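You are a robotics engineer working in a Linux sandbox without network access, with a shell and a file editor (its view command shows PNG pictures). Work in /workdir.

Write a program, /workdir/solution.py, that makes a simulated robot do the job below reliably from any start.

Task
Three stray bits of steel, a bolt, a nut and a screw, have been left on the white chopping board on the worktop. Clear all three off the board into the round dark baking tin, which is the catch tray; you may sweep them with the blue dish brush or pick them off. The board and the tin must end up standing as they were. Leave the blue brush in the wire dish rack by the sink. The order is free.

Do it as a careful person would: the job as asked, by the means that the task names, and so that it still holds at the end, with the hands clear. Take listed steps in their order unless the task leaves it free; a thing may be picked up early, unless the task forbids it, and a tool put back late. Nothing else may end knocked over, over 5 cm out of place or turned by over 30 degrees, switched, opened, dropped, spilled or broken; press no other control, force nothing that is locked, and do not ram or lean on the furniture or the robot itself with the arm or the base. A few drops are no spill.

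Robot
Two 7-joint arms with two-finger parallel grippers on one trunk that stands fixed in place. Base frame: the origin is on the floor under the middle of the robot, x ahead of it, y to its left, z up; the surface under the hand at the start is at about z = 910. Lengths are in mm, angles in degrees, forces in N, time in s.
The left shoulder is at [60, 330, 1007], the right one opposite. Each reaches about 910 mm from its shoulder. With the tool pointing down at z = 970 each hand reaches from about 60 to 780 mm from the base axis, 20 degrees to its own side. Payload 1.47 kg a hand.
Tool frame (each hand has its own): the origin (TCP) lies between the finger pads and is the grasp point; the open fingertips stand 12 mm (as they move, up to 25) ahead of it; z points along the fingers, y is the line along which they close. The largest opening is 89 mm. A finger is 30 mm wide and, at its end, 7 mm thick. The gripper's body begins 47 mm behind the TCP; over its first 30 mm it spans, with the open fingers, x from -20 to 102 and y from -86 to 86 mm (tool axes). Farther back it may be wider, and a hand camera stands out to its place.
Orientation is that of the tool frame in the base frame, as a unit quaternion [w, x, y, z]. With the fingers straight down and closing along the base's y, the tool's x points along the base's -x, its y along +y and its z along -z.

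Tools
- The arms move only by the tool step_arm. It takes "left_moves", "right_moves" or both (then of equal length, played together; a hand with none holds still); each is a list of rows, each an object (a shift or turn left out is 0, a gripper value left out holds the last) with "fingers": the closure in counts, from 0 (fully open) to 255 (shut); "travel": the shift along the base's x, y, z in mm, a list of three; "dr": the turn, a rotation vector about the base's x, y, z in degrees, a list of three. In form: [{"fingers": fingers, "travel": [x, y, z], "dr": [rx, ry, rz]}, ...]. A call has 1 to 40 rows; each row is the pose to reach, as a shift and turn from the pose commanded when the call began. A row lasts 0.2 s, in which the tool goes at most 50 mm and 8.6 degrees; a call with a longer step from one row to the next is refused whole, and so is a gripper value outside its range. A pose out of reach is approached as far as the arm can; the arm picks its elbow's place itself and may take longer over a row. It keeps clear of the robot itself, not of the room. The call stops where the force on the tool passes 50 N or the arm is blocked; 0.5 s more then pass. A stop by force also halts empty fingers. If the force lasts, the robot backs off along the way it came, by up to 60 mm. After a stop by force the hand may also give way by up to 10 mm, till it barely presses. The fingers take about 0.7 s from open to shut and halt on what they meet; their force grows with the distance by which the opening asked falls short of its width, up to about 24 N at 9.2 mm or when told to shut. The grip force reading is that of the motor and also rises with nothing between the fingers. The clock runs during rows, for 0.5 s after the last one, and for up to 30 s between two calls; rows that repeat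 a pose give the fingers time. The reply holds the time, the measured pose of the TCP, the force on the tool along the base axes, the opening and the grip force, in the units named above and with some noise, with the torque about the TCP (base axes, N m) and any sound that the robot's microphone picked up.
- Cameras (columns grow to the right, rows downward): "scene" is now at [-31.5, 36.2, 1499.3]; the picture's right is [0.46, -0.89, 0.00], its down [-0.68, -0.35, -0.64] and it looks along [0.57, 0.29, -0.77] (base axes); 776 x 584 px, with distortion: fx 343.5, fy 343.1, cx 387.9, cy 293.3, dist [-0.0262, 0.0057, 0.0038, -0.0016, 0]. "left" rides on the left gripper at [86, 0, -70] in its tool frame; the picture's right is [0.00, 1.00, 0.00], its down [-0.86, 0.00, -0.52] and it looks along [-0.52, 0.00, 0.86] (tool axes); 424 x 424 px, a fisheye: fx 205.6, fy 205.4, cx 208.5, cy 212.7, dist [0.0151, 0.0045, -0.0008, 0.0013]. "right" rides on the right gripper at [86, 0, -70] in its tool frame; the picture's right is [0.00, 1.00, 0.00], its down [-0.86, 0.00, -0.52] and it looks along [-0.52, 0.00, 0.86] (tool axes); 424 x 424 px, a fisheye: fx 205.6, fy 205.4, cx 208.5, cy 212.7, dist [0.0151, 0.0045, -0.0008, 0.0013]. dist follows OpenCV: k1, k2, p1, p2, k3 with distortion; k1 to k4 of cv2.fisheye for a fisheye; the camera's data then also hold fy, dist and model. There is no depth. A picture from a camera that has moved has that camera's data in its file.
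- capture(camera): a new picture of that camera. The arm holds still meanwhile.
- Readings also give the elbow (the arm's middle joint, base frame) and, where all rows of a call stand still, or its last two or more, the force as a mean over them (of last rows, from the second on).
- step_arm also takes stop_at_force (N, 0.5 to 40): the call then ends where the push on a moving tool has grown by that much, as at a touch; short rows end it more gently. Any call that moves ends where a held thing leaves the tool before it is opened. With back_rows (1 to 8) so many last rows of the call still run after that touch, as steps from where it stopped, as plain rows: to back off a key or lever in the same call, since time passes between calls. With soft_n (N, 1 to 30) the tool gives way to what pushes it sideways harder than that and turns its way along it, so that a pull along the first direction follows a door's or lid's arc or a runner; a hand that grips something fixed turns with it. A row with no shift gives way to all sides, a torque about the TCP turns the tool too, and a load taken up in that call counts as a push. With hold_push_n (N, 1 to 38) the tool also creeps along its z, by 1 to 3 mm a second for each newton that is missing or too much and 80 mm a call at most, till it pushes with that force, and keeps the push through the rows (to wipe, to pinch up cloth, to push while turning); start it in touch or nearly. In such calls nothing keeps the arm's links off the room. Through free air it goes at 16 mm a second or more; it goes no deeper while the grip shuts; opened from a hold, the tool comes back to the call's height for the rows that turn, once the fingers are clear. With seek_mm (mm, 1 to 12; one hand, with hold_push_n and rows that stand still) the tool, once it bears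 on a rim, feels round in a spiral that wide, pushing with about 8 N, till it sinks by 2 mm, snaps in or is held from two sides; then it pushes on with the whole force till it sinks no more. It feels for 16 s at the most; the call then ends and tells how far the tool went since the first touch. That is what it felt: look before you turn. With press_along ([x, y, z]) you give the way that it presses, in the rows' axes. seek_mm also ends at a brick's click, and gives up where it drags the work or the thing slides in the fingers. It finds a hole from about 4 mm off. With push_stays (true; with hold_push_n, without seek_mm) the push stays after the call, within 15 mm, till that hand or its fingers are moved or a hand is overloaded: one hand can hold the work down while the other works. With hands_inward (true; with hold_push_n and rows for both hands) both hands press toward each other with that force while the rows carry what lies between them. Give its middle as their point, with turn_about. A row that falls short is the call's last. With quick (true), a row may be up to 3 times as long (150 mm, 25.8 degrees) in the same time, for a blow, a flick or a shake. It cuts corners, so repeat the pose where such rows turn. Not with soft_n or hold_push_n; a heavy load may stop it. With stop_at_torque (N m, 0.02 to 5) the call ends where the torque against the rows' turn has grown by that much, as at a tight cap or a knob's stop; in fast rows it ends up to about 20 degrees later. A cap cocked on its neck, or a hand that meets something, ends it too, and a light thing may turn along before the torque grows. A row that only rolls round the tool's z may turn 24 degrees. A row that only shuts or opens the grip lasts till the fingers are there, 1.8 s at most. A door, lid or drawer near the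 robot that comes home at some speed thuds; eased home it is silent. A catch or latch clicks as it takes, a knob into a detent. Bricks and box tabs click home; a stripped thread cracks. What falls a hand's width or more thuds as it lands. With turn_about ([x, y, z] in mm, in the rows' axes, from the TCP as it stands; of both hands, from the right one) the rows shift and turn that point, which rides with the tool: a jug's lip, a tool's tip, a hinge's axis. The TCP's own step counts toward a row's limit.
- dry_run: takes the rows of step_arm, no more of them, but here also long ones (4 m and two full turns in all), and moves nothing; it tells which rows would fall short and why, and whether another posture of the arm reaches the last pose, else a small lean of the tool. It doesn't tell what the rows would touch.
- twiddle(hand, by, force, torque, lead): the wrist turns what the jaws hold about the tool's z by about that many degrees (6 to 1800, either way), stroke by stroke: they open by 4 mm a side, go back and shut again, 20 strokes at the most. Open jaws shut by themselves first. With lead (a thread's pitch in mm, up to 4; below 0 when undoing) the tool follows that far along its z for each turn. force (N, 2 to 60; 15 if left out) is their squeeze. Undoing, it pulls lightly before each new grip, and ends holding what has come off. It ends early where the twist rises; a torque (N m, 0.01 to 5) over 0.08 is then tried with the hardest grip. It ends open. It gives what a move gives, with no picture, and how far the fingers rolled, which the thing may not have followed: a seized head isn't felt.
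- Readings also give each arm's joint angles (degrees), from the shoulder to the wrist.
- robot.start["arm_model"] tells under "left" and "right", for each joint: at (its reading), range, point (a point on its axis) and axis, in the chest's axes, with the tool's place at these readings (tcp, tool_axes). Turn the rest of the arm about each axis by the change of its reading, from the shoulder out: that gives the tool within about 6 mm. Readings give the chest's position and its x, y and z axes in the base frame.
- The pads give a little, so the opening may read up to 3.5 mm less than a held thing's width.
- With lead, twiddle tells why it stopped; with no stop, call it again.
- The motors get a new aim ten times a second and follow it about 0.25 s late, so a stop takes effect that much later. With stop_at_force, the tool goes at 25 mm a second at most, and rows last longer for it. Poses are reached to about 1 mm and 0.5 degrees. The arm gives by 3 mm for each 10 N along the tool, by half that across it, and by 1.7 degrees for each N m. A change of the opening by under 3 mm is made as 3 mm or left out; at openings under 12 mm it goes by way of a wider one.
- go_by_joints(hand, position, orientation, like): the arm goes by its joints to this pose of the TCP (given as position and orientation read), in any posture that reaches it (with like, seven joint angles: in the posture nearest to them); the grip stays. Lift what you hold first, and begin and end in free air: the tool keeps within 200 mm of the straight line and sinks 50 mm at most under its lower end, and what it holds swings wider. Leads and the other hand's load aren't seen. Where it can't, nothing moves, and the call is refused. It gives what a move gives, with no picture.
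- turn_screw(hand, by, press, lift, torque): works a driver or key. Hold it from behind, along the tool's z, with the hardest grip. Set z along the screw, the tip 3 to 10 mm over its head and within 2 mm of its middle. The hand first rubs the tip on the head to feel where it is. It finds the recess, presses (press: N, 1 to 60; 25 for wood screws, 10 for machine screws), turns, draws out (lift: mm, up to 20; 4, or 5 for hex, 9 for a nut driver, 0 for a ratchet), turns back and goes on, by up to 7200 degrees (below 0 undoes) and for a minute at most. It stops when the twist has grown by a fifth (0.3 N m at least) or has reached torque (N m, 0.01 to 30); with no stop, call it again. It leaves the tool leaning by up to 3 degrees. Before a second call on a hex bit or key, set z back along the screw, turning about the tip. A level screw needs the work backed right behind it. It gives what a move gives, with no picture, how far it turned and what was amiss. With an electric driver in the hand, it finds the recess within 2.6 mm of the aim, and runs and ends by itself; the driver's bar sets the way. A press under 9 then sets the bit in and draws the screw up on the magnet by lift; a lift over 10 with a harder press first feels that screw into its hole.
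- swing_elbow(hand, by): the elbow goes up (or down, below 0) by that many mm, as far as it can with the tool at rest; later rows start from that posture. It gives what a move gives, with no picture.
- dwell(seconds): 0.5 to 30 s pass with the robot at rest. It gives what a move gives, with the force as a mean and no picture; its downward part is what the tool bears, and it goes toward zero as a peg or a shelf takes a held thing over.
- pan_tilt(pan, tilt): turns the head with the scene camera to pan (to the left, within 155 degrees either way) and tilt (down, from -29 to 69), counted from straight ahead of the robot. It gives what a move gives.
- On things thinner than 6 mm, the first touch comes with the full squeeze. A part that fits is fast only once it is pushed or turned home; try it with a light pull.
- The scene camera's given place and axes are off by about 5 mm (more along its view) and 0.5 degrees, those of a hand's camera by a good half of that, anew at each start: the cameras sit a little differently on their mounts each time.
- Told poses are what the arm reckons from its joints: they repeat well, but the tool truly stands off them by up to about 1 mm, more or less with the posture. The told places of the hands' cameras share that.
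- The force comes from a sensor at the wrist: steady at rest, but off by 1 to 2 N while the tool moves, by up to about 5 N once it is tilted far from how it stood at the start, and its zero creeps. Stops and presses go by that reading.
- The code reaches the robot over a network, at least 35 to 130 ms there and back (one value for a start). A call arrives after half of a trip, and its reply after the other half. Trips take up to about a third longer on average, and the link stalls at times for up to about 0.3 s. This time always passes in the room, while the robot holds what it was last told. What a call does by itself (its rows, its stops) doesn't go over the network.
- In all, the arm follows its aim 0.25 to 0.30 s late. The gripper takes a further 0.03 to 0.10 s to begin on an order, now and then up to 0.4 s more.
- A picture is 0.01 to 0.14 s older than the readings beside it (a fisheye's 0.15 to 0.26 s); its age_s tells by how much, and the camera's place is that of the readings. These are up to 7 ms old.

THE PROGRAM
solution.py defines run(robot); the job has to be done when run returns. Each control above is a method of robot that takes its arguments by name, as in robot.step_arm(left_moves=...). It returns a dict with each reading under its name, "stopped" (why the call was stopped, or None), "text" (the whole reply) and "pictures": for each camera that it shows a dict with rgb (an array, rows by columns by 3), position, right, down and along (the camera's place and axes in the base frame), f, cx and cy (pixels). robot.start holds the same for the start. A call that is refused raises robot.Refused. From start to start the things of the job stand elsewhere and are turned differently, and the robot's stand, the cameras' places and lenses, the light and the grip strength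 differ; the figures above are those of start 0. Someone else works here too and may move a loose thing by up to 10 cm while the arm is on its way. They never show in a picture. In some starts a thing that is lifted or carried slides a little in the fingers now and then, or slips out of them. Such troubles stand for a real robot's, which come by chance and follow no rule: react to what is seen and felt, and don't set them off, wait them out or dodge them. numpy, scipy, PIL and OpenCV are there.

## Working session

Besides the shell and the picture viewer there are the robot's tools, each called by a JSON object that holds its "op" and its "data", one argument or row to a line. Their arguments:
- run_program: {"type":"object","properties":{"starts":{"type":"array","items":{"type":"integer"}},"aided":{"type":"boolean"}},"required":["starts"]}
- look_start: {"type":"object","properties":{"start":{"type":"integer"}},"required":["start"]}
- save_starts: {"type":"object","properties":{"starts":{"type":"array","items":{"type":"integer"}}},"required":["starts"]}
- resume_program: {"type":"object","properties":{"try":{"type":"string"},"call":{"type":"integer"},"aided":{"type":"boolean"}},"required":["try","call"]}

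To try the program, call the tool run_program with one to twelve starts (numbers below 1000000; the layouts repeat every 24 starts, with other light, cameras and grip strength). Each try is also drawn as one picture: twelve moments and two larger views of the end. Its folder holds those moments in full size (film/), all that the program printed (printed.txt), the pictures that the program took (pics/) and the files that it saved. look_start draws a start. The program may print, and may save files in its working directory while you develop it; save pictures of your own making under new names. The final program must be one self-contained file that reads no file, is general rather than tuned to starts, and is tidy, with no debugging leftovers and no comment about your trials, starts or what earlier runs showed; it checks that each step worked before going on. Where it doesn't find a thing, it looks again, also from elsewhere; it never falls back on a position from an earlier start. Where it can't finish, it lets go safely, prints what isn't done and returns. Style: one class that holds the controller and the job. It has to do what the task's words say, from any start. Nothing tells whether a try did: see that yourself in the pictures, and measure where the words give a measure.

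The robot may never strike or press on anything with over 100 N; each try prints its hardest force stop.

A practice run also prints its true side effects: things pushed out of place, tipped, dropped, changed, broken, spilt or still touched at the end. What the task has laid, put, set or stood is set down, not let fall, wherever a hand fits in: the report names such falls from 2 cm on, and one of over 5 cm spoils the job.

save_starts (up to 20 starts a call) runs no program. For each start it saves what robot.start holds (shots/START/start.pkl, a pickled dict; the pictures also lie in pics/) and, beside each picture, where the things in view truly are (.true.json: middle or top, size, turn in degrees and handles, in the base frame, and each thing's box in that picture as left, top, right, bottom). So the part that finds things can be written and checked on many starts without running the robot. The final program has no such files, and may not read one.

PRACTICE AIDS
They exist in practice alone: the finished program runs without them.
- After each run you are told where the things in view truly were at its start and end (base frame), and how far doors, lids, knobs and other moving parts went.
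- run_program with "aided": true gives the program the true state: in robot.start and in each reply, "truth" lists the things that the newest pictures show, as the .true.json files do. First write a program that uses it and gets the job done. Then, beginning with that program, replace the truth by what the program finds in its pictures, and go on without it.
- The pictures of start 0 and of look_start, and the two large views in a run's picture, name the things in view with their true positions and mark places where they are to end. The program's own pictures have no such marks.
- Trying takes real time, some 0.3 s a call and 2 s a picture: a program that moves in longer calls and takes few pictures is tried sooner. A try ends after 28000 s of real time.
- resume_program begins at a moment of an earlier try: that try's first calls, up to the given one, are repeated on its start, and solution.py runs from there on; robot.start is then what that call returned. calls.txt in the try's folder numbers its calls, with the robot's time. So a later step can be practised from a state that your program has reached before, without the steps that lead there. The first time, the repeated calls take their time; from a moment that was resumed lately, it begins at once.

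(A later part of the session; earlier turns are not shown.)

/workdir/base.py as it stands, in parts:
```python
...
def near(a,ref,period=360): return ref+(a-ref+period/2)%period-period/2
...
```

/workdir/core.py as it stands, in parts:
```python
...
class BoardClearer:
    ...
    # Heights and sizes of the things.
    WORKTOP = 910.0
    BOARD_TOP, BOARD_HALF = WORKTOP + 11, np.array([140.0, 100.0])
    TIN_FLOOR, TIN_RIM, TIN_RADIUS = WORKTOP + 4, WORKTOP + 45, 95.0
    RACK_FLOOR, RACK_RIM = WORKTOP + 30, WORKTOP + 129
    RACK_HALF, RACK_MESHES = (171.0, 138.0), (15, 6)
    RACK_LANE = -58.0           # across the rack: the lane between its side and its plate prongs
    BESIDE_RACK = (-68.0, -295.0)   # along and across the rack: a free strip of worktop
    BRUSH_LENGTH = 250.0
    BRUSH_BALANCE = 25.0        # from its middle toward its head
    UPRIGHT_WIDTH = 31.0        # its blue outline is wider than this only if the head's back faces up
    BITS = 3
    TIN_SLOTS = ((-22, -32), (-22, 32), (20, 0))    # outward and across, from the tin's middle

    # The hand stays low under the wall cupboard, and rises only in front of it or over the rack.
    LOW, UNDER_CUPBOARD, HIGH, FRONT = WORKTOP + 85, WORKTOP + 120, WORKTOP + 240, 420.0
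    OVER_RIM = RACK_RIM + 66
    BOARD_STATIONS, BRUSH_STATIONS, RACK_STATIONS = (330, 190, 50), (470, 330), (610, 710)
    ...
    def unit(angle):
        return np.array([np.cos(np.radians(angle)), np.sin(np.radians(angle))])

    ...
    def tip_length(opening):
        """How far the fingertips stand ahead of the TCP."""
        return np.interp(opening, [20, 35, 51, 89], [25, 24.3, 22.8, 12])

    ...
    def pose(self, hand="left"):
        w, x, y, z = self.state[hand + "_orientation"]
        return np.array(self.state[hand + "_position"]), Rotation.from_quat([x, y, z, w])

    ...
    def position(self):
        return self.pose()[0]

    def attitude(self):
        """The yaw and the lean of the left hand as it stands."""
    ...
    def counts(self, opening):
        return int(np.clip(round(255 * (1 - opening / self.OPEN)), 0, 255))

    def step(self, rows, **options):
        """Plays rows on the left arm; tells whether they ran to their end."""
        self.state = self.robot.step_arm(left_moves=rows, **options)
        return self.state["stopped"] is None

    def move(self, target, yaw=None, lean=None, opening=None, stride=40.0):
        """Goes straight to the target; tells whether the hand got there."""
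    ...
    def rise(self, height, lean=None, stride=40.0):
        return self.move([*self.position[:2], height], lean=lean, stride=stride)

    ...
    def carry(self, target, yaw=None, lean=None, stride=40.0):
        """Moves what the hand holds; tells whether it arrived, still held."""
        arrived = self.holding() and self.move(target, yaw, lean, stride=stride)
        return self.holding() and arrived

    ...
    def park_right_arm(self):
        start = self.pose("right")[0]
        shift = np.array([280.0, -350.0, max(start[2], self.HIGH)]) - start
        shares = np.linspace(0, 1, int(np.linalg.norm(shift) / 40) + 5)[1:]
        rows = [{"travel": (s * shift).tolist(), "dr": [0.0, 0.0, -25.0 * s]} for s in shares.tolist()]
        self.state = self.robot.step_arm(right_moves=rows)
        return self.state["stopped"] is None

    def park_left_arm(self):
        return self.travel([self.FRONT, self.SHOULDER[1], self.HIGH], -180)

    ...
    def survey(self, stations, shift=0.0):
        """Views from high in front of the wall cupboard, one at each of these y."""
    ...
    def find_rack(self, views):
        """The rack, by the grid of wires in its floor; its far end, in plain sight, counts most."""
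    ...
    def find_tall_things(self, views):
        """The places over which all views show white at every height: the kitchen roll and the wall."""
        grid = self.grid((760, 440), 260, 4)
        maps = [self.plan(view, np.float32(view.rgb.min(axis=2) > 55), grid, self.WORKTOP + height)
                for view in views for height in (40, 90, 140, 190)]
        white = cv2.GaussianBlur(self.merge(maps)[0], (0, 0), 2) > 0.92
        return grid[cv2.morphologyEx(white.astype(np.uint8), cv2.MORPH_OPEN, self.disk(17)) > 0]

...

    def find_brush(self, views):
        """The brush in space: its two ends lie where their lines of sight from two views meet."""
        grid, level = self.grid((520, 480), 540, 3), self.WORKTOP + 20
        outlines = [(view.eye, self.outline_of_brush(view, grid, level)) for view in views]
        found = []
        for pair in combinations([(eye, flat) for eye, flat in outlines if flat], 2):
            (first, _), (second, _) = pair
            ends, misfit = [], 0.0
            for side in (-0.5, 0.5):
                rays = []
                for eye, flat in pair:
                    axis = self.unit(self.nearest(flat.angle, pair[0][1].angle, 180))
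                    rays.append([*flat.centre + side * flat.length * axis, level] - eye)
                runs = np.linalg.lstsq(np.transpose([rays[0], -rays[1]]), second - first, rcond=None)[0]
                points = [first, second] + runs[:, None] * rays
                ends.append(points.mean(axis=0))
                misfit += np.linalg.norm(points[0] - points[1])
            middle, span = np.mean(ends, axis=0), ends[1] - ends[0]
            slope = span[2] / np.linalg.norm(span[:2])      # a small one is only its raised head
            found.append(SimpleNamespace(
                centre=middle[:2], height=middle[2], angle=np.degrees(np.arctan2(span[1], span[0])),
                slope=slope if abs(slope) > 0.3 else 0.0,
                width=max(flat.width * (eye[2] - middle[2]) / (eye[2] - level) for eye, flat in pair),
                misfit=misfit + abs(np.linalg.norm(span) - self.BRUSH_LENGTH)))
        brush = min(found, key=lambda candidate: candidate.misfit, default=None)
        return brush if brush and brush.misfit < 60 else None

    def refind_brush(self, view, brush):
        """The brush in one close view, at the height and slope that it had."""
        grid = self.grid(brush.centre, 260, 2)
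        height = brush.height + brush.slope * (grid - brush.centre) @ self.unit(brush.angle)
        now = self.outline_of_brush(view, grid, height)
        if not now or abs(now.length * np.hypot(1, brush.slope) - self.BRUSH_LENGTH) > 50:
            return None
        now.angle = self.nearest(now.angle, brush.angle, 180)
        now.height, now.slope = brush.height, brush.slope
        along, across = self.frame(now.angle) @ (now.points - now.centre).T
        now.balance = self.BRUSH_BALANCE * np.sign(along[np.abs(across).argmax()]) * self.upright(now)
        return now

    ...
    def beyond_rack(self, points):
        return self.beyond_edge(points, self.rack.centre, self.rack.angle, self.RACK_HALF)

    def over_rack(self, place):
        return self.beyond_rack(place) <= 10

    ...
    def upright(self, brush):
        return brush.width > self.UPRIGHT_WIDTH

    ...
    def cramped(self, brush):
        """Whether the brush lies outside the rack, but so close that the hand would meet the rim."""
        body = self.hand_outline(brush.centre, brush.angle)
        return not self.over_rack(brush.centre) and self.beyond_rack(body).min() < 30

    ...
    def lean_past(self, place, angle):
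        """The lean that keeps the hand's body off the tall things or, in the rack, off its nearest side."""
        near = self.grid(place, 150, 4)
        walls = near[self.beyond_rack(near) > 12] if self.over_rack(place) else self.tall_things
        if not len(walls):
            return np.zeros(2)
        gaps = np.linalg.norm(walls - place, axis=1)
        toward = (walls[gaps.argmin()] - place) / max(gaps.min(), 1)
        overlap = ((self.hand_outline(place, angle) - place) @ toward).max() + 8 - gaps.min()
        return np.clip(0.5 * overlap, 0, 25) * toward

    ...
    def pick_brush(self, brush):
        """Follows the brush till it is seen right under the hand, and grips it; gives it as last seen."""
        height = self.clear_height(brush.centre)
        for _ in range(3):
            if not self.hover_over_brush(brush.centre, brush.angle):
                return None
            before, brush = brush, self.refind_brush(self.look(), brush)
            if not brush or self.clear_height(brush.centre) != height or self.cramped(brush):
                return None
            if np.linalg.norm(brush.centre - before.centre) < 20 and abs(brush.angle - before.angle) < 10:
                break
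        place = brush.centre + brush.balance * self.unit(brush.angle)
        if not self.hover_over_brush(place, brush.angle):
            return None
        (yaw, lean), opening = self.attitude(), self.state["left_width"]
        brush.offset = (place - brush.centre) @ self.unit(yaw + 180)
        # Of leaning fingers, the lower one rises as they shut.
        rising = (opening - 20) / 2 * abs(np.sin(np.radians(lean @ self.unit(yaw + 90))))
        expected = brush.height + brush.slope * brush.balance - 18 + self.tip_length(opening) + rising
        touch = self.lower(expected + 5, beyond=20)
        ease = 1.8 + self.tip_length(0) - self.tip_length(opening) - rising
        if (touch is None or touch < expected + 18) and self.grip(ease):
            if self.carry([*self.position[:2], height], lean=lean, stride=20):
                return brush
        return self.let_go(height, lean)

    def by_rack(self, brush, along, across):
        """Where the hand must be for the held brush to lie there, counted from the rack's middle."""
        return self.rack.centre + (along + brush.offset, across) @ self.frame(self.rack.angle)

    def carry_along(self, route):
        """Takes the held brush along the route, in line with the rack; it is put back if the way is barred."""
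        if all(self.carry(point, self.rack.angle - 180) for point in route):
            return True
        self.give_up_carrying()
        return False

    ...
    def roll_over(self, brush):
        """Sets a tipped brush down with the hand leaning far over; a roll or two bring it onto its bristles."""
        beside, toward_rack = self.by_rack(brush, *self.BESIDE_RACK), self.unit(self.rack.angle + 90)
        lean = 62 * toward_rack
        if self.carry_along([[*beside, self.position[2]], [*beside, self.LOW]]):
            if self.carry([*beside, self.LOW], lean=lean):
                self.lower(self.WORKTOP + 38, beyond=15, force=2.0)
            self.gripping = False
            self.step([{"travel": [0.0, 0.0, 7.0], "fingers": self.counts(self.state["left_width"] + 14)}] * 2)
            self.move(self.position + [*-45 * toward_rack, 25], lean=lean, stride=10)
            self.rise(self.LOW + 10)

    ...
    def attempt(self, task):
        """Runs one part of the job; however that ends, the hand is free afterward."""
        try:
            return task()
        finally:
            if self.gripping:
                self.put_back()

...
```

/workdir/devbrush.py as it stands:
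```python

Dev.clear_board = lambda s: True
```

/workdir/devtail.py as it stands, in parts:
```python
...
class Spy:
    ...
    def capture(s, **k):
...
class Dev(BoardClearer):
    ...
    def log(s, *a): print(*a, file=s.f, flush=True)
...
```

```bash
cd /workdir; python - <<'E'
s=open('core.py').read()
def rep(a,b):
    global s
    assert s.count(a)==1,(s.count(a),a)
    s=s.replace(a,b)
rep('''                misfit=misfit + abs(np.linalg.norm(span) - self.BRUSH_LENGTH)))
''','''                misfit=misfit + self.off_length(np.linalg.norm(span))))
''')
rep('''    def find_brush(self, views):
''','''    def off_length(self, length):
        """How far a blue length is from the brush's; on its back, the bristles hide its head."""
        return max(length - self.BRUSH_LENGTH, self.BRUSH_LENGTH - self.BRUSH_HEAD - length, 0)

    def find_brush(self, views):
''')
rep('''        if not now or abs(now.length * np.hypot(1, brush.slope) - self.BRUSH_LENGTH) > 50:
''','''        if not now or self.off_length(now.length * np.hypot(1, brush.slope)) > 40:
''')
rep('''        now.balance = self.BRUSH_BALANCE * np.sign(along[np.abs(across).argmax()]) * self.upright(now)
''','''        if self.upright(now):
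            now.to_head = self.unit(now.angle) * np.sign(along[np.abs(across).argmax()])
        else:       # only the handle shows, and that narrows toward the head
            now.to_head = self.unit(now.angle) * -np.sign(along.mean())
            now.centre += now.to_head * max(self.BRUSH_LENGTH - 15 - now.length, 0) / 2
''')
rep('''    BRUSH_LENGTH = 250.0
''','''    BRUSH_LENGTH, BRUSH_HEAD = 250.0, 42.0
''')
rep('''        place = brush.centre + brush.balance * self.unit(brush.angle)
''','''        place = brush.centre + self.BRUSH_BALANCE * brush.to_head
''')
rep('''        expected = brush.height + brush.slope * brush.balance - 18 + self.tip_length(opening) + rising
''','''        handle = brush.height + brush.slope * (place - brush.centre) @ self.unit(brush.angle)
        expected = handle - 18 + self.tip_length(opening) + rising
''')
rep('''self.beyond_rack(body).min() < 30''','''self.beyond_rack(body).min() < 0''')
rep('''        walls = near[self.beyond_rack(near) > 12] if self.over_rack(place) else self.tall_things
''','''        beyond = self.beyond_rack(near)
        walls = near[beyond > 12] if self.over_rack(place) else np.vstack([near[beyond < 20], self.tall_things])
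''')
rep('''        lean = 62 * toward_rack
''','''        lean = (62 if self.state["left_width"] < 14.5 else 36) * toward_rack
''')
rep('''self.lower(self.WORKTOP + 38, beyond=15, force=2.0)''','''self.lower(self.WORKTOP + 36, beyond=15, force=4.0)''')
rep('''            self.step([{"travel": [0.0, 0.0, 7.0], "fingers": self.counts(self.state["left_width"] + 14)}] * 2)
            self.move(self.position + [*-45 * toward_rack, 25], lean=lean, stride=10)
''','''            self.step([{"fingers": self.counts(self.state["left_width"] + 14)}])
            self.move(self.position + self.pose()[1].apply([0, 0, -50]), lean=lean, stride=10)
''')
open('core.py','w').write(s)
E
cat > devroll.py <<'E'

def tb(d, tag=''):
    d.robot.capture(camera='left'); t = d.T['dish brush']; d.log('BRUSH', tag, t); return f"{tag} {np.array(t['centre']).astype(int).tolist()} y{t['yaw']:.0f} T{t['tilt']}"
_lower, _roll = Dev.lower, Dev.roll_over
def lower(s, *a, **k):
    r = _lower(s, *a, **k)
    if getattr(s, 'rolling', None): s.rolling.append(tb(s, 'down') + f" z{r}")
    return r
def roll_over(s, b):
    t = s.T['dish brush']
    s.rolling = [f"from T{t['tilt']} err {np.round(b.centre - t['centre'][:2])} head {b.to_head @ s.unit(t['yaw']):.0f}", tb(s, 'held') + f" w{s.state['left_width']}"]
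    _roll(s, b); print(*s.rolling, tb(s, 'after'), sep=' | '); s.rolling = None
Dev.lower, Dev.roll_over = lower, roll_over
E
cat core.py devtail.py devbrush.py devroll.py > solution.py
```

```text
(no output)
```

{"op": "resume_program", "data": {
  "try": "011_start55",
  "call": 26,
  "aided": true
}}

```text
start 55: the program ran to its end; ended at 274 s after 154 calls; force stops 0; side effects: none; picture: runs/030_start55/film.png
truly, at the start (base frame, mm): bolt middle [600.0, 260.0, 926.0], turned -90.0 degrees; sandwich tin middle [514.0, 0.0, 933.0], turned -178.0 degrees; steel nut middle [520.0, 260.0, 924.0], turned -90.0 degrees; dish brush middle [497.0, 463.0, 930.0], turned 53.0 degrees; dish rack top [590.0, 730.0, 941.0], turned 0.0 degrees; dishwasher start button middle [404.0, 95.0, 794.0], slid to -0.0 (shut 0.0, open 3.0); dishwasher programme button middle [404.0, 151.0, 794.0], slid to -0.0 (shut 0.0, open 3.0); chopping board middle [560.0, 230.0, 915.0], turned 0.0 degrees; front left burner cap middle [565.0, -270.0, 940.0], turned -90.0 degrees; front left pan support middle [565.0, -270.0, 938.0], turned -90.0 degrees; oven function knob middle [395.0, -230.0, 792.0], turned to 0.0 degrees (shut 0.0, open 180.0)
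truly, at the end (base frame, mm): bolt middle [600.0, 260.0, 926.0], turned -90.0 degrees; sandwich tin middle [514.0, 0.0, 933.0], turned -178.0 degrees; steel nut middle [520.0, 260.0, 924.0], turned -90.0 degrees; dish brush middle [587.0, 742.0, 961.0], turned 0.0 degrees; dish rack top [590.0, 730.0, 941.0], turned 0.0 degrees; chopping board middle [560.0, 230.0, 915.0], turned 0.0 degrees; gas hob front left knob middle [460.0, -440.0, 929.0], turned to 0.0 degrees (shut 0.0, open 160.0); gas hob back left knob middle [460.0, -506.0, 929.0], turned to 0.0 degrees (shut 0.0, open 160.0); gas hob back right knob middle [460.0, -572.0, 929.0], turned to 0.0 degrees (shut 0.0, open 160.0); front left burner cap middle [565.0, -270.0, 940.0], turned -90.0 degrees; front left pan support middle [565.0, -270.0, 938.0], turned -90.0 degrees; oven temperature knob middle [395.0, -405.0, 792.0], turned to 0.0 degrees (shut 0.0, open 260.0); oven function knob middle [395.0, -230.0, 792.0], turned to 0.0 degrees (shut 0.0, open 180.0); dishwasher programme button middle [404.0, 151.0, 794.0], slid to -0.0 (shut 0.0, open 3.0); gas hob front right knob middle [460.0, -638.0, 929.0], turned to 0.0 degrees (shut 0.0, open 160.0); kitchen roll middle [810.0, 426.0, 1043.0], turned -90.0 degrees
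truly, parts that move: dishwasher start button slides from 0 (shut) to 3 (open) mm: -0 at the start, -0 to -0 on the way, -0 at the end; dishwasher programme button slides from 0 (shut) to 3 (open) mm: -0 at the start, -0 to -0 on the way, -0 at the end; oven function knob turns from 0 (shut) to 180 (open) degrees: 0 at the start, 0 to 0 on the way, 0 at the end; gas hob front left knob turns from 0 (shut) to 160 (open) degrees: 0 at the start, 0 to 0 on the way, 0 at the end; gas hob back left knob turns from 0 (shut) to 160 (open) degrees: 0 at the start, 0 to 0 on the way, 0 at the end; gas hob back right knob turns from 0 (shut) to 160 (open) degrees: 0 at the start, 0 to 0 on the way, 0 at the end; oven temperature knob turns from 0 (shut) to 260 (open) degrees: 0 at the start, 0 to 0 on the way, 0 at the end; tap lever turns from 0 (shut) to 60 (open) degrees: -0 at the start, -0 to -0 on the way, -0 at the end
from T142 err [-3.  6.] head 1 | held [543, 424, 987] y31 T141 w16.3 | down [521, 508, 926] y-11 T104 z940.8 | after [521, 509, 926] y-12 T104
from T104 err [-5.  5.] head 1 | held [521, 509, 991] y-15 T101 w12.7 | down [526, 511, 950] y-10 T40 z959.8 | after [499, 418, 922] y-38 T142
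from T142 err [-5.  8.] head 1 | held [500, 418, 987] y-40 T138 w16.8 | down [531, 507, 926] y-12 T100 z940.4 | after [531, 508, 926] y-12 T104
from T104 err [1. 6.] head 1 | held [531, 509, 990] y-15 T101 w12.5 | down [523, 509, 949] y-9 T40 z959.0 | after [527, 471, 930] y-23 T4
t=274.4 pics=39 minElbow=1204 in_tin=0 | roll t=81.2 | roll t=124.9 | roll t=172.8 | roll t=216.4
```

```bash
cd /workdir; python - <<'E'
s=open('core.py').read()
def rep(a,b):
    global s
    assert s.count(a)==1,(s.count(a),a)
    s=s.replace(a,b)
rep('''        lean = (62 if self.state["left_width"] < 14.5 else 36) * toward_rack
''','''        lean = (65 if self.state["left_width"] < 14.5 else 38) * toward_rack
        yaw = self.rack.angle - 180 + 12 * np.sign(brush.offset)     # its neck is bent by as much
''')
rep('''            if self.carry([*beside, self.LOW], lean=lean):
''','''            if self.carry([*beside, self.LOW], yaw, lean):
''')
rep('''self.counts(self.state["left_width"] + 14)}])
            self.move(self.position + self.pose''','''self.counts(42)}])
            self.move(self.position + self.pose''')
open('core.py','w').write(s)
E
cat core.py devtail.py devbrush.py devroll.py > solution.py; grep -n "^.* s capture" runs/030_start55/calls.txt | head -20 | tr '\n' ';'
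```

```text
3:3 7.3 s capture;5:5 8.8 s capture;7:7 11.7 s capture;9:9 13.2 s capture;14:14 20.1 s capture;29:29 43.1 s capture;31:31 44.6 s capture;33:33 47.6 s capture;35:35 50.0 s capture;40:40 57.6 s capture;46:46 67.3 s capture;52:52 76.9 s capture;56:56 81.3 s capture;60:60 87.8 s capture;62:62 89.3 s capture;64:64 93.0 s capture;66:66 94.5 s capture;71:71 103.1 s capture;77:77 113.1 s capture;82:82 119.6 s capture;
```

{"op": "resume_program", "data": {
  "try": "011_start55",
  "call": 26,
  "aided": true
}}

```text
start 55: the program ran to its end; ended at 182 s after 94 calls; force stops 0; side effects: none; picture: runs/031_start55/film.png
truly, at the start (base frame, mm): bolt middle [600.0, 260.0, 926.0], turned -90.0 degrees; sandwich tin middle [514.0, 0.0, 933.0], turned -178.0 degrees; steel nut middle [520.0, 260.0, 924.0], turned -90.0 degrees; dish brush middle [497.0, 463.0, 930.0], turned 53.0 degrees; dish rack top [590.0, 730.0, 941.0], turned 0.0 degrees; dishwasher start button middle [404.0, 95.0, 794.0], slid to -0.0 (shut 0.0, open 3.0); dishwasher programme button middle [404.0, 151.0, 794.0], slid to -0.0 (shut 0.0, open 3.0); chopping board middle [560.0, 230.0, 915.0], turned 0.0 degrees; front left burner cap middle [565.0, -270.0, 940.0], turned -90.0 degrees; front left pan support middle [565.0, -270.0, 938.0], turned -90.0 degrees; oven function knob middle [395.0, -230.0, 792.0], turned to 0.0 degrees (shut 0.0, open 180.0)
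truly, at the end (base frame, mm): bolt middle [600.0, 260.0, 926.0], turned -90.0 degrees; sandwich tin middle [514.0, 0.0, 933.0], turned -178.0 degrees; steel nut middle [520.0, 260.0, 924.0], turned -90.0 degrees; dish brush middle [582.0, 743.0, 960.0], turned 0.0 degrees; dish rack top [590.0, 730.0, 941.0], turned 0.0 degrees; chopping board middle [560.0, 230.0, 915.0], turned 0.0 degrees; gas hob front left knob middle [460.0, -440.0, 929.0], turned to 0.0 degrees (shut 0.0, open 160.0); gas hob back left knob middle [460.0, -506.0, 929.0], turned to 0.0 degrees (shut 0.0, open 160.0); gas hob back right knob middle [460.0, -572.0, 929.0], turned to 0.0 degrees (shut 0.0, open 160.0); front left burner cap middle [565.0, -270.0, 940.0], turned -90.0 degrees; front left pan support middle [565.0, -270.0, 938.0], turned -90.0 degrees; oven temperature knob middle [395.0, -405.0, 792.0], turned to 0.0 degrees (shut 0.0, open 260.0); oven function knob middle [395.0, -230.0, 792.0], turned to 0.0 degrees (shut 0.0, open 180.0); dishwasher programme button middle [404.0, 151.0, 794.0], slid to -0.0 (shut 0.0, open 3.0); gas hob front right knob middle [460.0, -638.0, 929.0], turned to 0.0 degrees (shut 0.0, open 160.0); kitchen roll middle [810.0, 426.0, 1043.0], turned -90.0 degrees
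truly, parts that move: dishwasher start button slides from 0 (shut) to 3 (open) mm: -0 at the start, -0 to -0 on the way, -0 at the end; dishwasher programme button slides from 0 (shut) to 3 (open) mm: -0 at the start, -0 to -0 on the way, -0 at the end; oven function knob turns from 0 (shut) to 180 (open) degrees: 0 at the start, 0 to 0 on the way, 0 at the end; gas hob front left knob turns from 0 (shut) to 160 (open) degrees: 0 at the start, 0 to 0 on the way, 0 at the end; gas hob back left knob turns from 0 (shut) to 160 (open) degrees: 0 at the start, 0 to 0 on the way, 0 at the end; gas hob back right knob turns from 0 (shut) to 160 (open) degrees: 0 at the start, 0 to 0 on the way, 0 at the end; oven temperature knob turns from 0 (shut) to 260 (open) degrees: 0 at the start, 0 to 0 on the way, 0 at the end; tap lever turns from 0 (shut) to 60 (open) degrees: -0 at the start, -0 to -0 on the way, -0 at the end
from T142 err [-6.  5.] head 1 | held [543, 423, 986] y31 T140 w16.3 | down [524, 503, 926] y2 T100 z942.5 | after [524, 504, 926] y2 T104
from T104 err [1. 5.] head 1 | held [524, 504, 990] y-1 T101 w12.5 | down [522, 508, 934] y-3 T36 z947.9 | after [523, 505, 930] y1 T4
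t=182.4 pics=23 minElbow=1205 in_tin=0 | roll t=81.5 | roll t=126.7
```

```bash
cd /workdir; cat > devtip.py <<'E'

CYCLES, IN_RACK = 3, 0.0
def tb(d):
    d.robot.capture(camera='left'); t = d.T['dish brush']; d.log('BRUSH', t); return t
def short(d, t): return f"({t['centre'][0]-d.rack.centre[0]:.0f},{t['centre'][1]-d.rack.centre[1]:.0f},{t['centre'][2]:.0f}) y{t['yaw']:.0f} T{t['tilt']}"
_roll, _pick, _rake = Dev.roll_over, Dev.pick_brush, Dev.draw_brush_out
def roll_over(s, b):
    w = s.state['left_width']; t = s.T['dish brush']; h = b.to_head @ s.unit(t['yaw']); e = np.linalg.norm(b.centre - t['centre'][:2])
    _roll(s, b); s.story.append(f"roll(w{w:.0f}{'' if h > 0 else ' WRONGHEAD'}{'' if e < 13 else f' e{e:.0f}'})>T{tb(s)['tilt']}")
def pick_brush(s, b):
    r = _pick(s, b)
    if not r: s.story.append(f"nopick@{s.state['t']:.0f}")
    elif np.linalg.norm(s.picked_at[2]) > 14: s.story.append(f"lean{np.round(s.picked_at[2])}")
    return r
def rake(s, b): s.story.append('rake'); _rake(s, b)
Dev.roll_over, Dev.pick_brush, Dev.draw_brush_out = roll_over, pick_brush, rake
def run(robot):
    d = Dev(robot); d.story = []
    rng = np.random.default_rng(int(np.asarray(robot.start['pictures']['left']['rgb']).sum()) % 100000)
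    d.park_right_arm()
    for k in range(CYCLES):
        inside = rng.random() < IN_RACK
        for _ in range(4):
            views = d.survey(d.RACK_STATIONS); d.rack = d.find_rack(views); views += d.survey(d.BRUSH_STATIONS)
            d.tall_things = d.find_tall_things(views); b = d.find_brush(views)
            if not b: print('lost'); return
            if not d.upright(b) or d.cramped(b): break
            b = _pick(d, b)
            if not b: continue
            p = d.by_rack(b, -50, -305)
            d.carry_along([[*p, d.position[2]], [*p, d.OVER_RIM if inside else 1030]])
            if inside:
                d.carry([*d.by_rack(b, rng.uniform(-25, 5), rng.uniform(-110, 10)), 1110], -180 + rng.uniform(-12, 12), (10, rng.choice([-25, 50, 70])))
            else:
                d.carry([*d.by_rack(b, rng.uniform(-55, -30), rng.uniform(-340, -300)), rng.uniform(1000, 1050)], -180 + rng.uniform(-35, 35), (0, rng.choice([50, 70, 85])))
            lean = d.attitude()[1]; d.gripping = False; d.step([{'fingers': 60}]); d.move(d.position + d.pose()[1].apply([0, 0, -50]), lean=lean); d.rise(max(1030, d.position[2]))
        d.story = [f"t{d.state['t']:.0f} " + short(d, d.T['dish brush'])]
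        ok = d.attempt(d.put_brush_away)
        print(*d.story, '=>', ok, short(d, d.T['dish brush']), *[n for n in d.notes if n.startswith('STOP')]); d.notes = []
        if not ok: break
    d.park_left_arm()
E
cat core.py devtail.py devtip.py > solution.py
```

```text
(no output)
```

{"op": "run_program", "data": {
  "starts": [1,2,8,4],
  "aided": true
}}

```text
start 1: the program ran to its end; ended at 1008 s after 630 calls; force stops 0; side effects: none; picture: runs/032_start1/film.png
truly, at the start (base frame, mm): bolt middle [600.0, 254.0, 926.0], turned -90.0 degrees; sandwich tin middle [475.0, -7.0, 933.0], turned 6.0 degrees; steel nut middle [520.0, 254.0, 924.0], turned -90.0 degrees; steel screw middle [560.0, 184.0, 925.0], turned -90.0 degrees; dish brush middle [545.0, 424.0, 930.0], turned -151.0 degrees; dish rack top [590.0, 730.0, 941.0], turned 0.0 degrees; dishwasher start button middle [404.0, 95.0, 794.0], slid to -0.0 (shut 0.0, open 3.0); chopping board middle [560.0, 224.0, 915.0], turned 0.0 degrees; dishwasher programme button middle [404.0, 151.0, 794.0], slid to -0.0 (shut 0.0, open 3.0)
truly, at the end (base frame, mm): bolt middle [600.0, 254.0, 926.0], turned -90.0 degrees; sandwich tin middle [475.0, -7.0, 933.0], turned 6.0 degrees; steel nut middle [520.0, 254.0, 924.0], turned -90.0 degrees; steel screw middle [560.0, 184.0, 925.0], turned -90.0 degrees; dish brush middle [596.0, 734.0, 961.0], turned -180.0 degrees; dish rack top [590.0, 728.0, 941.0], turned 0.0 degrees; chopping board middle [560.0, 224.0, 915.0], turned 0.0 degrees; gas hob front left knob middle [460.0, -440.0, 929.0], turned to 0.0 degrees (shut 0.0, open 160.0); gas hob back left knob middle [460.0, -506.0, 929.0], turned to 0.0 degrees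 (shut 0.0, open 160.0); dishwasher power button middle [404.0, 406.0, 794.0], slid to -0.0 (shut 0.0, open 3.0); gas hob back right knob middle [460.0, -572.0, 929.0], turned to 0.0 degrees (shut 0.0, open 160.0); front left burner cap middle [565.0, -270.0, 940.0], turned -90.0 degrees; front left pan support middle [565.0, -270.0, 938.0], turned -90.0 degrees; dishwasher programme button middle [404.0, 151.0, 794.0], slid to -0.0 (shut 0.0, open 3.0); kitchen roll middle [810.0, 420.0, 1043.0], turned -90.0 degrees; oven temperature knob middle [395.0, -405.0, 792.0], turned to 0.0 degrees (shut 0.0, open 260.0)
truly, parts that move: dishwasher start button slides from 0 (shut) to 3 (open) mm: -0 at the start, -0 to -0 on the way, -0 at the end; dishwasher programme button slides from 0 (shut) to 3 (open) mm: -0 at the start, -0 to -0 on the way, -0 at the end; gas hob front left knob turns from 0 (shut) to 160 (open) degrees: 0 at the start, 0 to 0 on the way, 0 at the end; gas hob back left knob turns from 0 (shut) to 160 (open) degrees: 0 at the start, 0 to 0 on the way, 0 at the end; gas hob back right knob turns from 0 (shut) to 160 (open) degrees: 0 at the start, 0 to 0 on the way, 0 at the end; oven temperature knob turns from 0 (shut) to 260 (open) degrees: 0 at the start, 0 to 0 on the way, 0 at the end; gas hob front right knob turns from 0 (shut) to 160 (open) degrees: 0 at the start, 0 to 0 on the way, 0 at the end; oven function knob turns from 0 (shut) to 180 (open) degrees: 0 at the start, 0 to 0 on the way, 0 at the end
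t49 (-25,-301,922) y162 T168 roll(w19)>T138 roll(w17)>T99 roll(w13)>T4 => True (8,-60,961) y-180 T4
t325 (-18,-306,922) y175 T168 roll(w19)>T138 roll(w17)>T100 roll(w12)>T4 => True (7,-59,961) y-180 T4
t586 (-31,-289,926) y172 T100 roll(w12)>T138 roll(w17)>T100 roll(w12)>T142 roll(w17)>T142 roll(w17)>T142 roll(w17)>T138 roll(w17)>T99 roll(w12)>T4 => True (6,-58,961) y-180 T1

start 2: the program ran to its end; ended at 801 s after 507 calls; force stops 0; side effects: none; picture: runs/032_start2/film.png
truly, at the start (base frame, mm): bolt middle [527.0, 270.0, 926.0], turned -90.0 degrees; sandwich tin middle [666.0, -39.0, 933.0], turned 168.0 degrees; steel nut middle [447.0, 270.0, 924.0], turned -90.0 degrees; steel screw middle [487.0, 200.0, 925.0], turned -90.0 degrees; dish brush middle [487.0, 420.0, 930.0], turned 0.0 degrees; dish rack top [590.0, 680.0, 941.0], turned 0.0 degrees; chopping board middle [487.0, 240.0, 915.0], turned 0.0 degrees; dishwasher start button middle [404.0, 45.0, 794.0], slid to -0.0 (shut 0.0, open 3.0)
truly, at the end (base frame, mm): bolt middle [527.0, 267.0, 926.0], turned -91.0 degrees; sandwich tin middle [666.0, -39.0, 933.0], turned 168.0 degrees; steel nut middle [447.0, 268.0, 924.0], turned -91.0 degrees; steel screw middle [486.0, 198.0, 925.0], turned -91.0 degrees; dish brush middle [586.0, 682.0, 961.0], turned -2.0 degrees; dish rack top [590.0, 677.0, 941.0], turned 0.0 degrees; chopping board middle [487.0, 237.0, 915.0], turned -1.0 degrees; kitchen roll middle [737.0, 436.0, 1043.0], turned -90.0 degrees; gas hob front left knob middle [460.0, -490.0, 929.0], turned to 0.0 degrees (shut 0.0, open 160.0); kitchen roll holder middle [752.0, 425.0, 1084.0], turned -90.0 degrees; gas hob back left knob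 middle [460.0, -556.0, 929.0], turned to 0.0 degrees (shut 0.0, open 160.0); front left burner cap middle [565.0, -320.0, 940.0], turned -90.0 degrees; front left pan support middle [565.0, -320.0, 938.0], turned -90.0 degrees; dishwasher programme button middle [404.0, 101.0, 794.0], slid to -0.0 (shut 0.0, open 3.0); gas hob back right knob middle [460.0, -622.0, 929.0], turned to 0.0 degrees (shut 0.0, open 160.0)
truly, parts that move: dishwasher start button slides from 0 (shut) to 3 (open) mm: -0 at the start, -0 to -0 on the way, -0 at the end; gas hob front left knob turns from 0 (shut) to 160 (open) degrees: 0 at the start, 0 to 0 on the way, 0 at the end; gas hob back left knob turns from 0 (shut) to 160 (open) degrees: 0 at the start, 0 to 0 on the way, 0 at the end; gas hob back right knob turns from 0 (shut) to 160 (open) degrees: 0 at the start, 0 to 0 on the way, 0 at the end; tap lever turns from 0 (shut) to 60 (open) degrees: -0 at the start, -0 to -0 on the way, -0 at the end; tap spout turns from 0 (shut) to 100 (open) degrees: 0 at the start, 0 to 0 on the way, 0 at the end; dishwasher programme button slides from 0 (shut) to 3 (open) mm: -0 at the start, -0 to -0 on the way, -0 at the end; third second corner socket switch turns from -7 (shut) to 7 (open) degrees: 7 at the start, 7 to 7 on the way, 7 at the end
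t49 (-46,-245,923) y0 T138 roll(w17)>T165 roll(w18)>T142 roll(w18 e18)>T100 roll(w13)>T0 => True (0,-58,961) y0 T1
t344 (-95,-198,928) y16 T100 rake roll(w16)>T138 roll(w18)>T142 roll(w17)>T100 roll(w13)>T0 => True (-4,-57,960) y-1 T4
t658 (-74,-317,922) y2 T142 roll(w18 e16)>T100 roll(w13)>T4 => True (0,-58,961) y-2 T1

start 8: the program ran to its end; ended at 796 s after 531 calls; force stops 0; side effects: none; picture: runs/032_start8/film.png
truly, at the start (base frame, mm): bolt middle [445.0, 320.0, 926.0], turned -90.0 degrees; sandwich tin middle [420.0, 41.0, 933.0], turned -166.0 degrees; steel nut middle [365.0, 320.0, 924.0], turned -90.0 degrees; steel screw middle [405.0, 250.0, 925.0], turned -90.0 degrees; dish brush middle [431.0, 478.0, 930.0], turned -23.0 degrees; dish rack top [490.0, 730.0, 941.0], turned 0.0 degrees; chopping board middle [405.0, 290.0, 915.0], turned 0.0 degrees; dishwasher start button middle [304.0, 95.0, 794.0], slid to -0.0 (shut 0.0, open 3.0); dishwasher programme button middle [304.0, 151.0, 794.0], slid to -0.0 (shut 0.0, open 3.0); front left burner cap middle [465.0, -270.0, 940.0], turned -90.0 degrees; front left pan support middle [465.0, -270.0, 938.0], turned -90.0 degrees; kitchen roll middle [655.0, 486.0, 1043.0], turned -90.0 degrees; dishwasher power button middle [304.0, 406.0, 794.0], slid to -0.0 (shut 0.0, open 3.0); oven function knob middle [295.0, -230.0, 792.0], turned to 0.0 degrees (shut 0.0, open 180.0)
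truly, at the end (base frame, mm): bolt middle [445.0, 320.0, 926.0], turned -90.0 degrees; sandwich tin middle [420.0, 41.0, 933.0], turned -166.0 degrees; steel nut middle [365.0, 320.0, 924.0], turned -90.0 degrees; steel screw middle [405.0, 250.0, 925.0], turned -90.0 degrees; dish brush middle [484.0, 743.0, 960.0], turned 0.0 degrees; dish rack top [490.0, 730.0, 941.0], turned 0.0 degrees; chopping board middle [405.0, 290.0, 915.0], turned 0.0 degrees; gas hob front left knob middle [360.0, -440.0, 929.0], turned to 0.0 degrees (shut 0.0, open 160.0); gas hob back left knob middle [360.0, -506.0, 929.0], turned to 0.0 degrees (shut 0.0, open 160.0); front left burner cap middle [465.0, -270.0, 940.0], turned -90.0 degrees; front left pan support middle [465.0, -270.0, 938.0], turned -90.0 degrees; kitchen roll middle [655.0, 486.0, 1043.0], turned -90.0 degrees; gas hob back right knob middle [360.0, -572.0, 929.0], turned to 0.0 degrees (shut 0.0, open 160.0); kitchen roll holder middle [670.0, 475.0, 1084.0], turned -90.0 degrees; oven temperature knob middle [295.0, -405.0, 792.0], turned to 0.0 degrees (shut 0.0, open 260.0); gas hob front right knob middle [360.0, -638.0, 929.0], turned to 0.0 degrees (shut 0.0, open 160.0)
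truly, parts that move: dishwasher start button slides from 0 (shut) to 3 (open) mm: -0 at the start, -0 to -0 on the way, -0 at the end; dishwasher programme button slides from 0 (shut) to 3 (open) mm: -0 at the start, -0 to -0 on the way, -0 at the end; dishwasher power button slides from 0 (shut) to 3 (open) mm: -0 at the start, -0 to -0 on the way, -0 at the end; oven function knob turns from 0 (shut) to 180 (open) degrees: 0 at the start, 0 to 0 on the way, 0 at the end; gas hob front left knob turns from 0 (shut) to 160 (open) degrees: 0 at the start, 0 to 0 on the way, 0 at the end; gas hob back left knob turns from 0 (shut) to 160 (open) degrees: 0 at the start, 0 to 0 on the way, 0 at the end; gas hob back right knob turns from 0 (shut) to 160 (open) degrees: 0 at the start, 0 to 0 on the way, 0 at the end; oven temperature knob turns from 0 (shut) to 260 (open) degrees: 0 at the start, 0 to 0 on the way, 0 at the end
t50 (-40,-265,922) y7 T142 roll(w16)>T104 roll(w15 WRONGHEAD)>T142 roll(w18)>T138 roll(w17)>T138 roll(w16)>T142 roll(w17)>T103 roll(w12)>T4 => True (-13,-57,960) y0 T1
t443 (-57,-263,923) y-31 T146 roll(w18)>T104 roll(w12)>T0 => True (-10,-56,960) y0 T1
t619 (-68,-271,927) y-9 T100 roll(w13)>T142 roll(w17)>T100 roll(w12)>T4 => True (-10,-57,960) y0 T1

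start 4: the program ran to its end; ended at 798 s after 502 calls; force stops 0; side effects: none; picture: runs/032_start4/film.png
truly, at the start (base frame, mm): bolt middle [485.0, 270.0, 926.0], turned -90.0 degrees; sandwich tin middle [546.0, -39.0, 933.0], turned 65.0 degrees; steel nut middle [405.0, 270.0, 924.0], turned -90.0 degrees; steel screw middle [445.0, 200.0, 925.0], turned -90.0 degrees; dish brush middle [474.0, 446.0, 930.0], turned 161.0 degrees; dish rack top [540.0, 680.0, 941.0], turned 0.0 degrees; chopping board middle [445.0, 240.0, 915.0], turned 0.0 degrees; dishwasher start button middle [354.0, 45.0, 794.0], slid to -0.0 (shut 0.0, open 3.0); dishwasher programme button middle [354.0, 101.0, 794.0], slid to -0.0 (shut 0.0, open 3.0); dishwasher power button middle [354.0, 356.0, 794.0], slid to -0.0 (shut 0.0, open 3.0)
truly, at the end (base frame, mm): bolt middle [485.0, 270.0, 926.0], turned -90.0 degrees; sandwich tin middle [546.0, -39.0, 933.0], turned 65.0 degrees; steel nut middle [405.0, 270.0, 924.0], turned -90.0 degrees; steel screw middle [445.0, 200.0, 925.0], turned -90.0 degrees; dish brush middle [543.0, 692.0, 961.0], turned -180.0 degrees; dish rack top [540.0, 680.0, 941.0], turned 0.0 degrees; chopping board middle [445.0, 240.0, 915.0], turned 0.0 degrees; gas hob front left knob middle [410.0, -490.0, 929.0], turned to 0.0 degrees (shut 0.0, open 160.0); front left burner cap middle [515.0, -320.0, 940.0], turned -90.0 degrees; front left pan support middle [515.0, -320.0, 938.0], turned -90.0 degrees; kitchen roll middle [697.0, 435.0, 1043.0], turned -91.0 degrees; gas hob back left knob middle [410.0, -556.0, 929.0], turned to 0.0 degrees (shut 0.0, open 160.0); dishwasher power button middle [354.0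, 356.0, 794.0], slid to -0.0 (shut 0.0, open 3.0); oven function knob middle [345.0, -280.0, 792.0], turned to 0.0 degrees (shut 0.0, open 180.0); kitchen roll holder middle [710.0, 425.0, 1084.0], turned -90.0 degrees; oven temperature knob middle [345.0, -455.0, 792.0], turned to 0.0 degrees (shut 0.0, open 260.0)
truly, parts that move: dishwasher start button slides from 0 (shut) to 3 (open) mm: -0 at the start, -0 to -0 on the way, -0 at the end; dishwasher programme button slides from 0 (shut) to 3 (open) mm: -0 at the start, -0 to -0 on the way, -0 at the end; dishwasher power button slides from 0 (shut) to 3 (open) mm: -0 at the start, -0 to -0 on the way, -0 at the end; gas hob front left knob turns from 0 (shut) to 160 (open) degrees: 0 at the start, 0 to 0 on the way, 0 at the end; gas hob back left knob turns from 0 (shut) to 160 (open) degrees: 0 at the start, 0 to 0 on the way, 0 at the end; oven function knob turns from 0 (shut) to 180 (open) degrees: 0 at the start, 0 to 0 on the way, 0 at the end; gas hob back right knob turns from 0 (shut) to 160 (open) degrees: 0 at the start, 0 to 0 on the way, 0 at the end; oven temperature knob turns from 0 (shut) to 260 (open) degrees: 0 at the start, 0 to 0 on the way, 0 at the end
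t54 (-36,-301,922) y179 T142 roll(w17)>T142 nopick@130 roll(w18)>T100 roll(w13)>T0 => True (4,-59,961) y-180 T1 STOP t=127.7 [449.8 472.7 997.9] stopped in row 4 (left hand): the held thing left the tool; the commanded pose is now the 
t350 (-33,-271,923) y-159 T138 roll(w17)>T100 roll(w12)>T4 => True (25,-56,961) y-174 T4 STOP t=301.2 [ 517.4  695.6 1093.9] stopped in row 7 (left hand): the held thing left the tool; the commanded pose is now the  STOP t=477.7 [ 512.9  689.9 1105.1] stopped in row 7 (left hand): the held thing left the tool; the commanded pose is now the 
t534 (-36,-293,926) y153 T106 roll(w13)>T100 roll(w13)>T104 nopick@654 roll(w18)>T100 roll(w12)>T4 => True (5,-58,961) y-180 T1 STOP t=651.7 [ 454.1  480.4 1001. ] stopped in row 4 (left hand): the held thing left the tool; the commanded pose is now the
```

```bash
cd /workdir; cp core.py core_v4.py; for r in 032_start1 032_start8 032_start4; do echo == $r; python - $r <<'E'
import sys,re
t=0;last=None
for l in open(f'runs/{sys.argv[1]}/log.txt'):
    m=re.match(r'  (\d+\.\d) [lr] n\d+ (\[.*?\]) F (\[.*?\]) w (\S+)',l)
    if m: t=float(m.group(1)); last=m
    if l.startswith('refind_brush'): ref=re.sub(r' \(\d.\ds\)|cen=|slo=\S+','',l.strip()[16:])
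    if l.startswith('lower'): low=l.split()[2]+' '+last.group(3)
    if l.startswith('BRUSH'):
        d=eval(l[6:]); side=(d['handles'][0][1]-d['centre'][1])
        print(t,ref[:100],'| touch',low,'| ->',d['centre'],d['yaw'],d['tilt'])
E
done 2>&1 | cut -c1-210
```

```text
== 032_start1
92.5 {[573.1 489.2] ang=163.9 len=207.6 wid=24.9 hei=917.2  to_=[-1.   0.3]} | touch 940.9 [-0.2, 0.3, 0.7] | -> [514.0, 504.0, 923.0] 172.0 138
137.2 {[521.7 504.8] ang=165.7 len=206.8 wid=22.9 hei=920.3  to_=[-1.   0.2]} | touch 941.8 [-0.3, 0.4, 0.4] | -> [514.0, 503.0, 927.0] 178.0 99
184.4 {[517.8 506.9] ang=169.1 len=238.1 wid=16.2 hei=934.9  to_=[-1.   0.2]} | touch 947.2 [0.2, 0.3, 0.5] | -> [517.0, 494.0, 930.0] -176.0 4
369.5 {[579.2 486.1] ang=176.4 len=204.3 wid=25.1 hei=918.1  to_=[-1.   0.1]} | touch 940.9 [0.0, 0.4, 0.6] | -> [515.0, 503.0, 923.0] 172.0 138
416.5 {[523.2 503.6] ang=165.7 len=207.2 wid=23.0 hei=919.7  to_=[-1.   0.2]} | touch 941.9 [-0.1, 0.3, 0.5] | -> [512.0, 504.0, 927.0] 177.0 100
463.1 {[511.9 507.7] ang=168.0 len=250.8 wid=17.8 hei=927.7  to_=[-1.   0.2]} | touch 947.6 [-0.1, 0.2, 0.4] | -> [520.0, 492.0, 930.0] -178.0 4
629.8 {[557.2 503.1] ang=-180.4 len=252.0 wid=18.9 hei=926.0  to_=[-1.  0.]} | touch 947.6 [0.1, 1.0, 1.4] | -> [523.0, 516.0, 923.0] 178.0 138
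674.3 {[531.5 517.7] ang=171.5 len=234.9 wid=23.6 hei=920.2  to_=[-1.   0.1]} | touch 942.0 [-0.3, 0.3, 1.0] | -> [513.0, 502.0, 927.0] 177.0 100
721.2 {[512.3 505.4] ang=168.6 len=250.2 wid=18.3 hei=926.9  to_=[-1.   0.2]} | touch 947.8 [0.2, 0.2, 0.7] | -> [508.0, 510.0, 922.0] -179.0 142
764.5 {[514.5 508.2] ang=-173.2 len=237.7 wid=22.5 hei=917.7  to_=[-1.  -0.1]} | touch 940.1 [-0.6, 0.4, 1.2] | -> [517.0, 512.0, 922.0] 162.0 142
811.8 {[523.5 505.5] ang=167.2 len=226.2 wid=21.6 hei=924.3  to_=[-1.   0.2]} | touch 940.3 [-0.4, 0.1, 1.3] | -> [517.0, 513.0, 922.0] 161.0 142
857.9 {[524.8 507.5] ang=166.3 len=230.1 wid=22.2 hei=919.5  to_=[-1.   0.2]} | touch 940.4 [-0.1, -0.1, 1.6] | -> [514.0, 500.0, 923.0] 171.0 138
903.7 {[520.9 502.3] ang=164.7 len=231.1 wid=21.6 hei=924.9  to_=[-1.   0.3]} | touch 941.5 [-0.5, -0.1, 0.8] | -> [515.0, 500.0, 927.0] 178.0 99
950.5 {[516.6 502.9] ang=168.9 len=244.7 wid=18.3 hei=929.9  to_=[-1.   0.2]} | touch 947.4 [-0.2, -0.3, 1.2] | -> [519.0, 491.0, 930.0] -178.0 4
== 032_start8
90.0 {[450.9 534.6] ang=-167.0 len=234.8 wid=21.9 hei=920.2  to_=[1.  0.2]} | touch 944.4 [0.2, 0.1, 0.9] | -> [430.0, 511.0, 926.0] 2.0 104
131.6 {[431.1 512.1] ang=-170.9 len=228.7 wid=19.2 hei=932.0  to_=[-1.  -0.2]} | touch 963.3 [-0.4, -0.1, -0.5] | -> [434.0, 557.0, 924.0] -4.0 142
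175.3 {[423.7 552.8] ang=169.4 len=242.3 wid=22.7 hei=917.3  to_=[ 1.  -0.2]} | touch 940.3 [-0.3, -0.1, 0.6] | -> [434.0, 526.0, 923.0] 19.0 138
217.8 {[431.4 518.7] ang=-167.3 len=231.6 wid=23.1 hei=920.4  to_=[1.  0.2]} | touch 940.0 [-0.1, 0.3, 0.6] | -> [428.0, 526.0, 923.0] 19.0 138
260.2 {[429.1 520.1] ang=-166.9 len=226.0 wid=23.1 hei=924.3  to_=[1.  0.2]} | touch 939.9 [-0.1, 0.2, 1.2] | -> [428.0, 505.0, 922.0] 7.0 142
302.6 {[423.1 505. ] ang=-166.3 len=230.2 wid=23.6 hei=919.3  to_=[1.  0.2]} | touch 942.3 [-0.5, 0.4, 1.4] | -> [432.0, 509.0, 926.0] 2.0 103
346.9 {[435.6 509.7] ang=-170.2 len=232.4 wid=19.8 hei=929.0  to_=[1.  0.2]} | touch 948.5 [-0.5, 0.1, 2.1] | -> [424.0, 507.0, 930.0] 1.0 4
483.3 {[429.7 540.3] ang=154.5 len=236.4 wid=23.8 hei=921.6  to_=[ 0.9 -0.4]} | touch 941.8 [-0.4, 0.0, 0.7] | -> [434.0, 509.0, 926.0] 2.0 104
526.2 {[434.3 510. ] ang=-170.2 len=237.6 wid=20.0 hei=926.6  to_=[1.  0.2]} | touch 947.7 [-0.5, -0.1, 0.9] | -> [427.0, 500.0, 930.0] -2.0 0
659.9 {[427.2 521.2] ang=163.2 len=234.3 wid=18.0 hei=928.9  to_=[ 1.  -0.3]} | touch 948.8 [-0.3, 0.1, 2.0] | -> [424.0, 530.0, 922.0] -2.0 142
701.0 {[419.2 531.3] ang=-176.2 len=237.5 wid=23.4 hei=918.1  to_=[1.  0.1]} | touch 942.9 [-0.4, 0.5, 1.5] | -> [432.0, 508.0, 926.0] 1.0 100
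743.5 {[438.7 509.1] ang=-171.1 len=229.7 wid=20.1 hei=929.6  to_=[1.  0.2]} | touch 948.6 [0.2, 0.4, 2.4] | -> [424.0, 507.0, 930.0] 2.0 4
== 032_start4
95.4 {[509.  449.4] ang=-175.3 len=243.2 wid=24.6 hei=921.0  to_=[-1.  -0.1]} | touch 939.6 [-0.5, 0.8, 0.7] | -> [464.0, 471.0, 922.0] 162.0 142
175.2 {[471.1 454.3] ang=162.7 len=234.2 wid=22.6 hei=925.5  to_=[-1.   0.3]} | touch 940.6 [-0.6, 0.7, 0.0] | -> [459.0, 459.0, 927.0] 178.0 100
221.5 {[460.3 465.9] ang=169.1 len=253.6 wid=18.5 hei=931.3  to_=[-1.   0.2]} | touch 947.4 [-0.2, 1.7, -0.1] | -> [471.0, 404.0, 930.0] -163.0 0
392.1 {[511.  486.2] ang=-165.1 len=191.6 wid=20.6 hei=935.6  to_=[-1.  -0.3]} | touch 941.1 [0.0, 0.6, 0.1] | -> [462.0, 457.0, 927.0] 177.0 100
439.0 {[460.9 463.4] ang=168.7 len=257.6 wid=18.2 hei=930.5  to_=[-1.   0.2]} | touch 947.5 [-0.3, 1.7, 0.5] | -> [478.0, 394.0, 930.0] -166.0 4
574.9 {[499.2 457.3] ang=161.4 len=259.9 wid=18.5 hei=930.6  to_=[-0.9  0.3]} | touch 948.1 [0.1, 2.3, 1.2] | -> [475.0, 490.0, 926.0] 174.0 100
620.6 {[476.1 489.6] ang=-178.2 len=251.3 wid=19.6 hei=931.6  to_=[-1. -0.]} | touch 944.4 [-0.7, 2.1, 1.9] | -> [479.0, 479.0, 926.0] 168.0 104
698.0 {[499.  460.1] ang=179.0 len=236.1 wid=23.2 hei=928.2  to_=[-1.  0.]} | touch 940.5 [0.1, 0.6, 0.1] | -> [461.0, 458.0, 927.0] 178.0 100
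742.9 {[460.3 464.8] ang=169.3 len=257.9 wid=18.9 hei=930.1  to_=[-1.   0.2]} | touch 947.8 [0.1, 1.7, 0.7] | -> [474.0, 403.0, 930.0] -161.0 4
```

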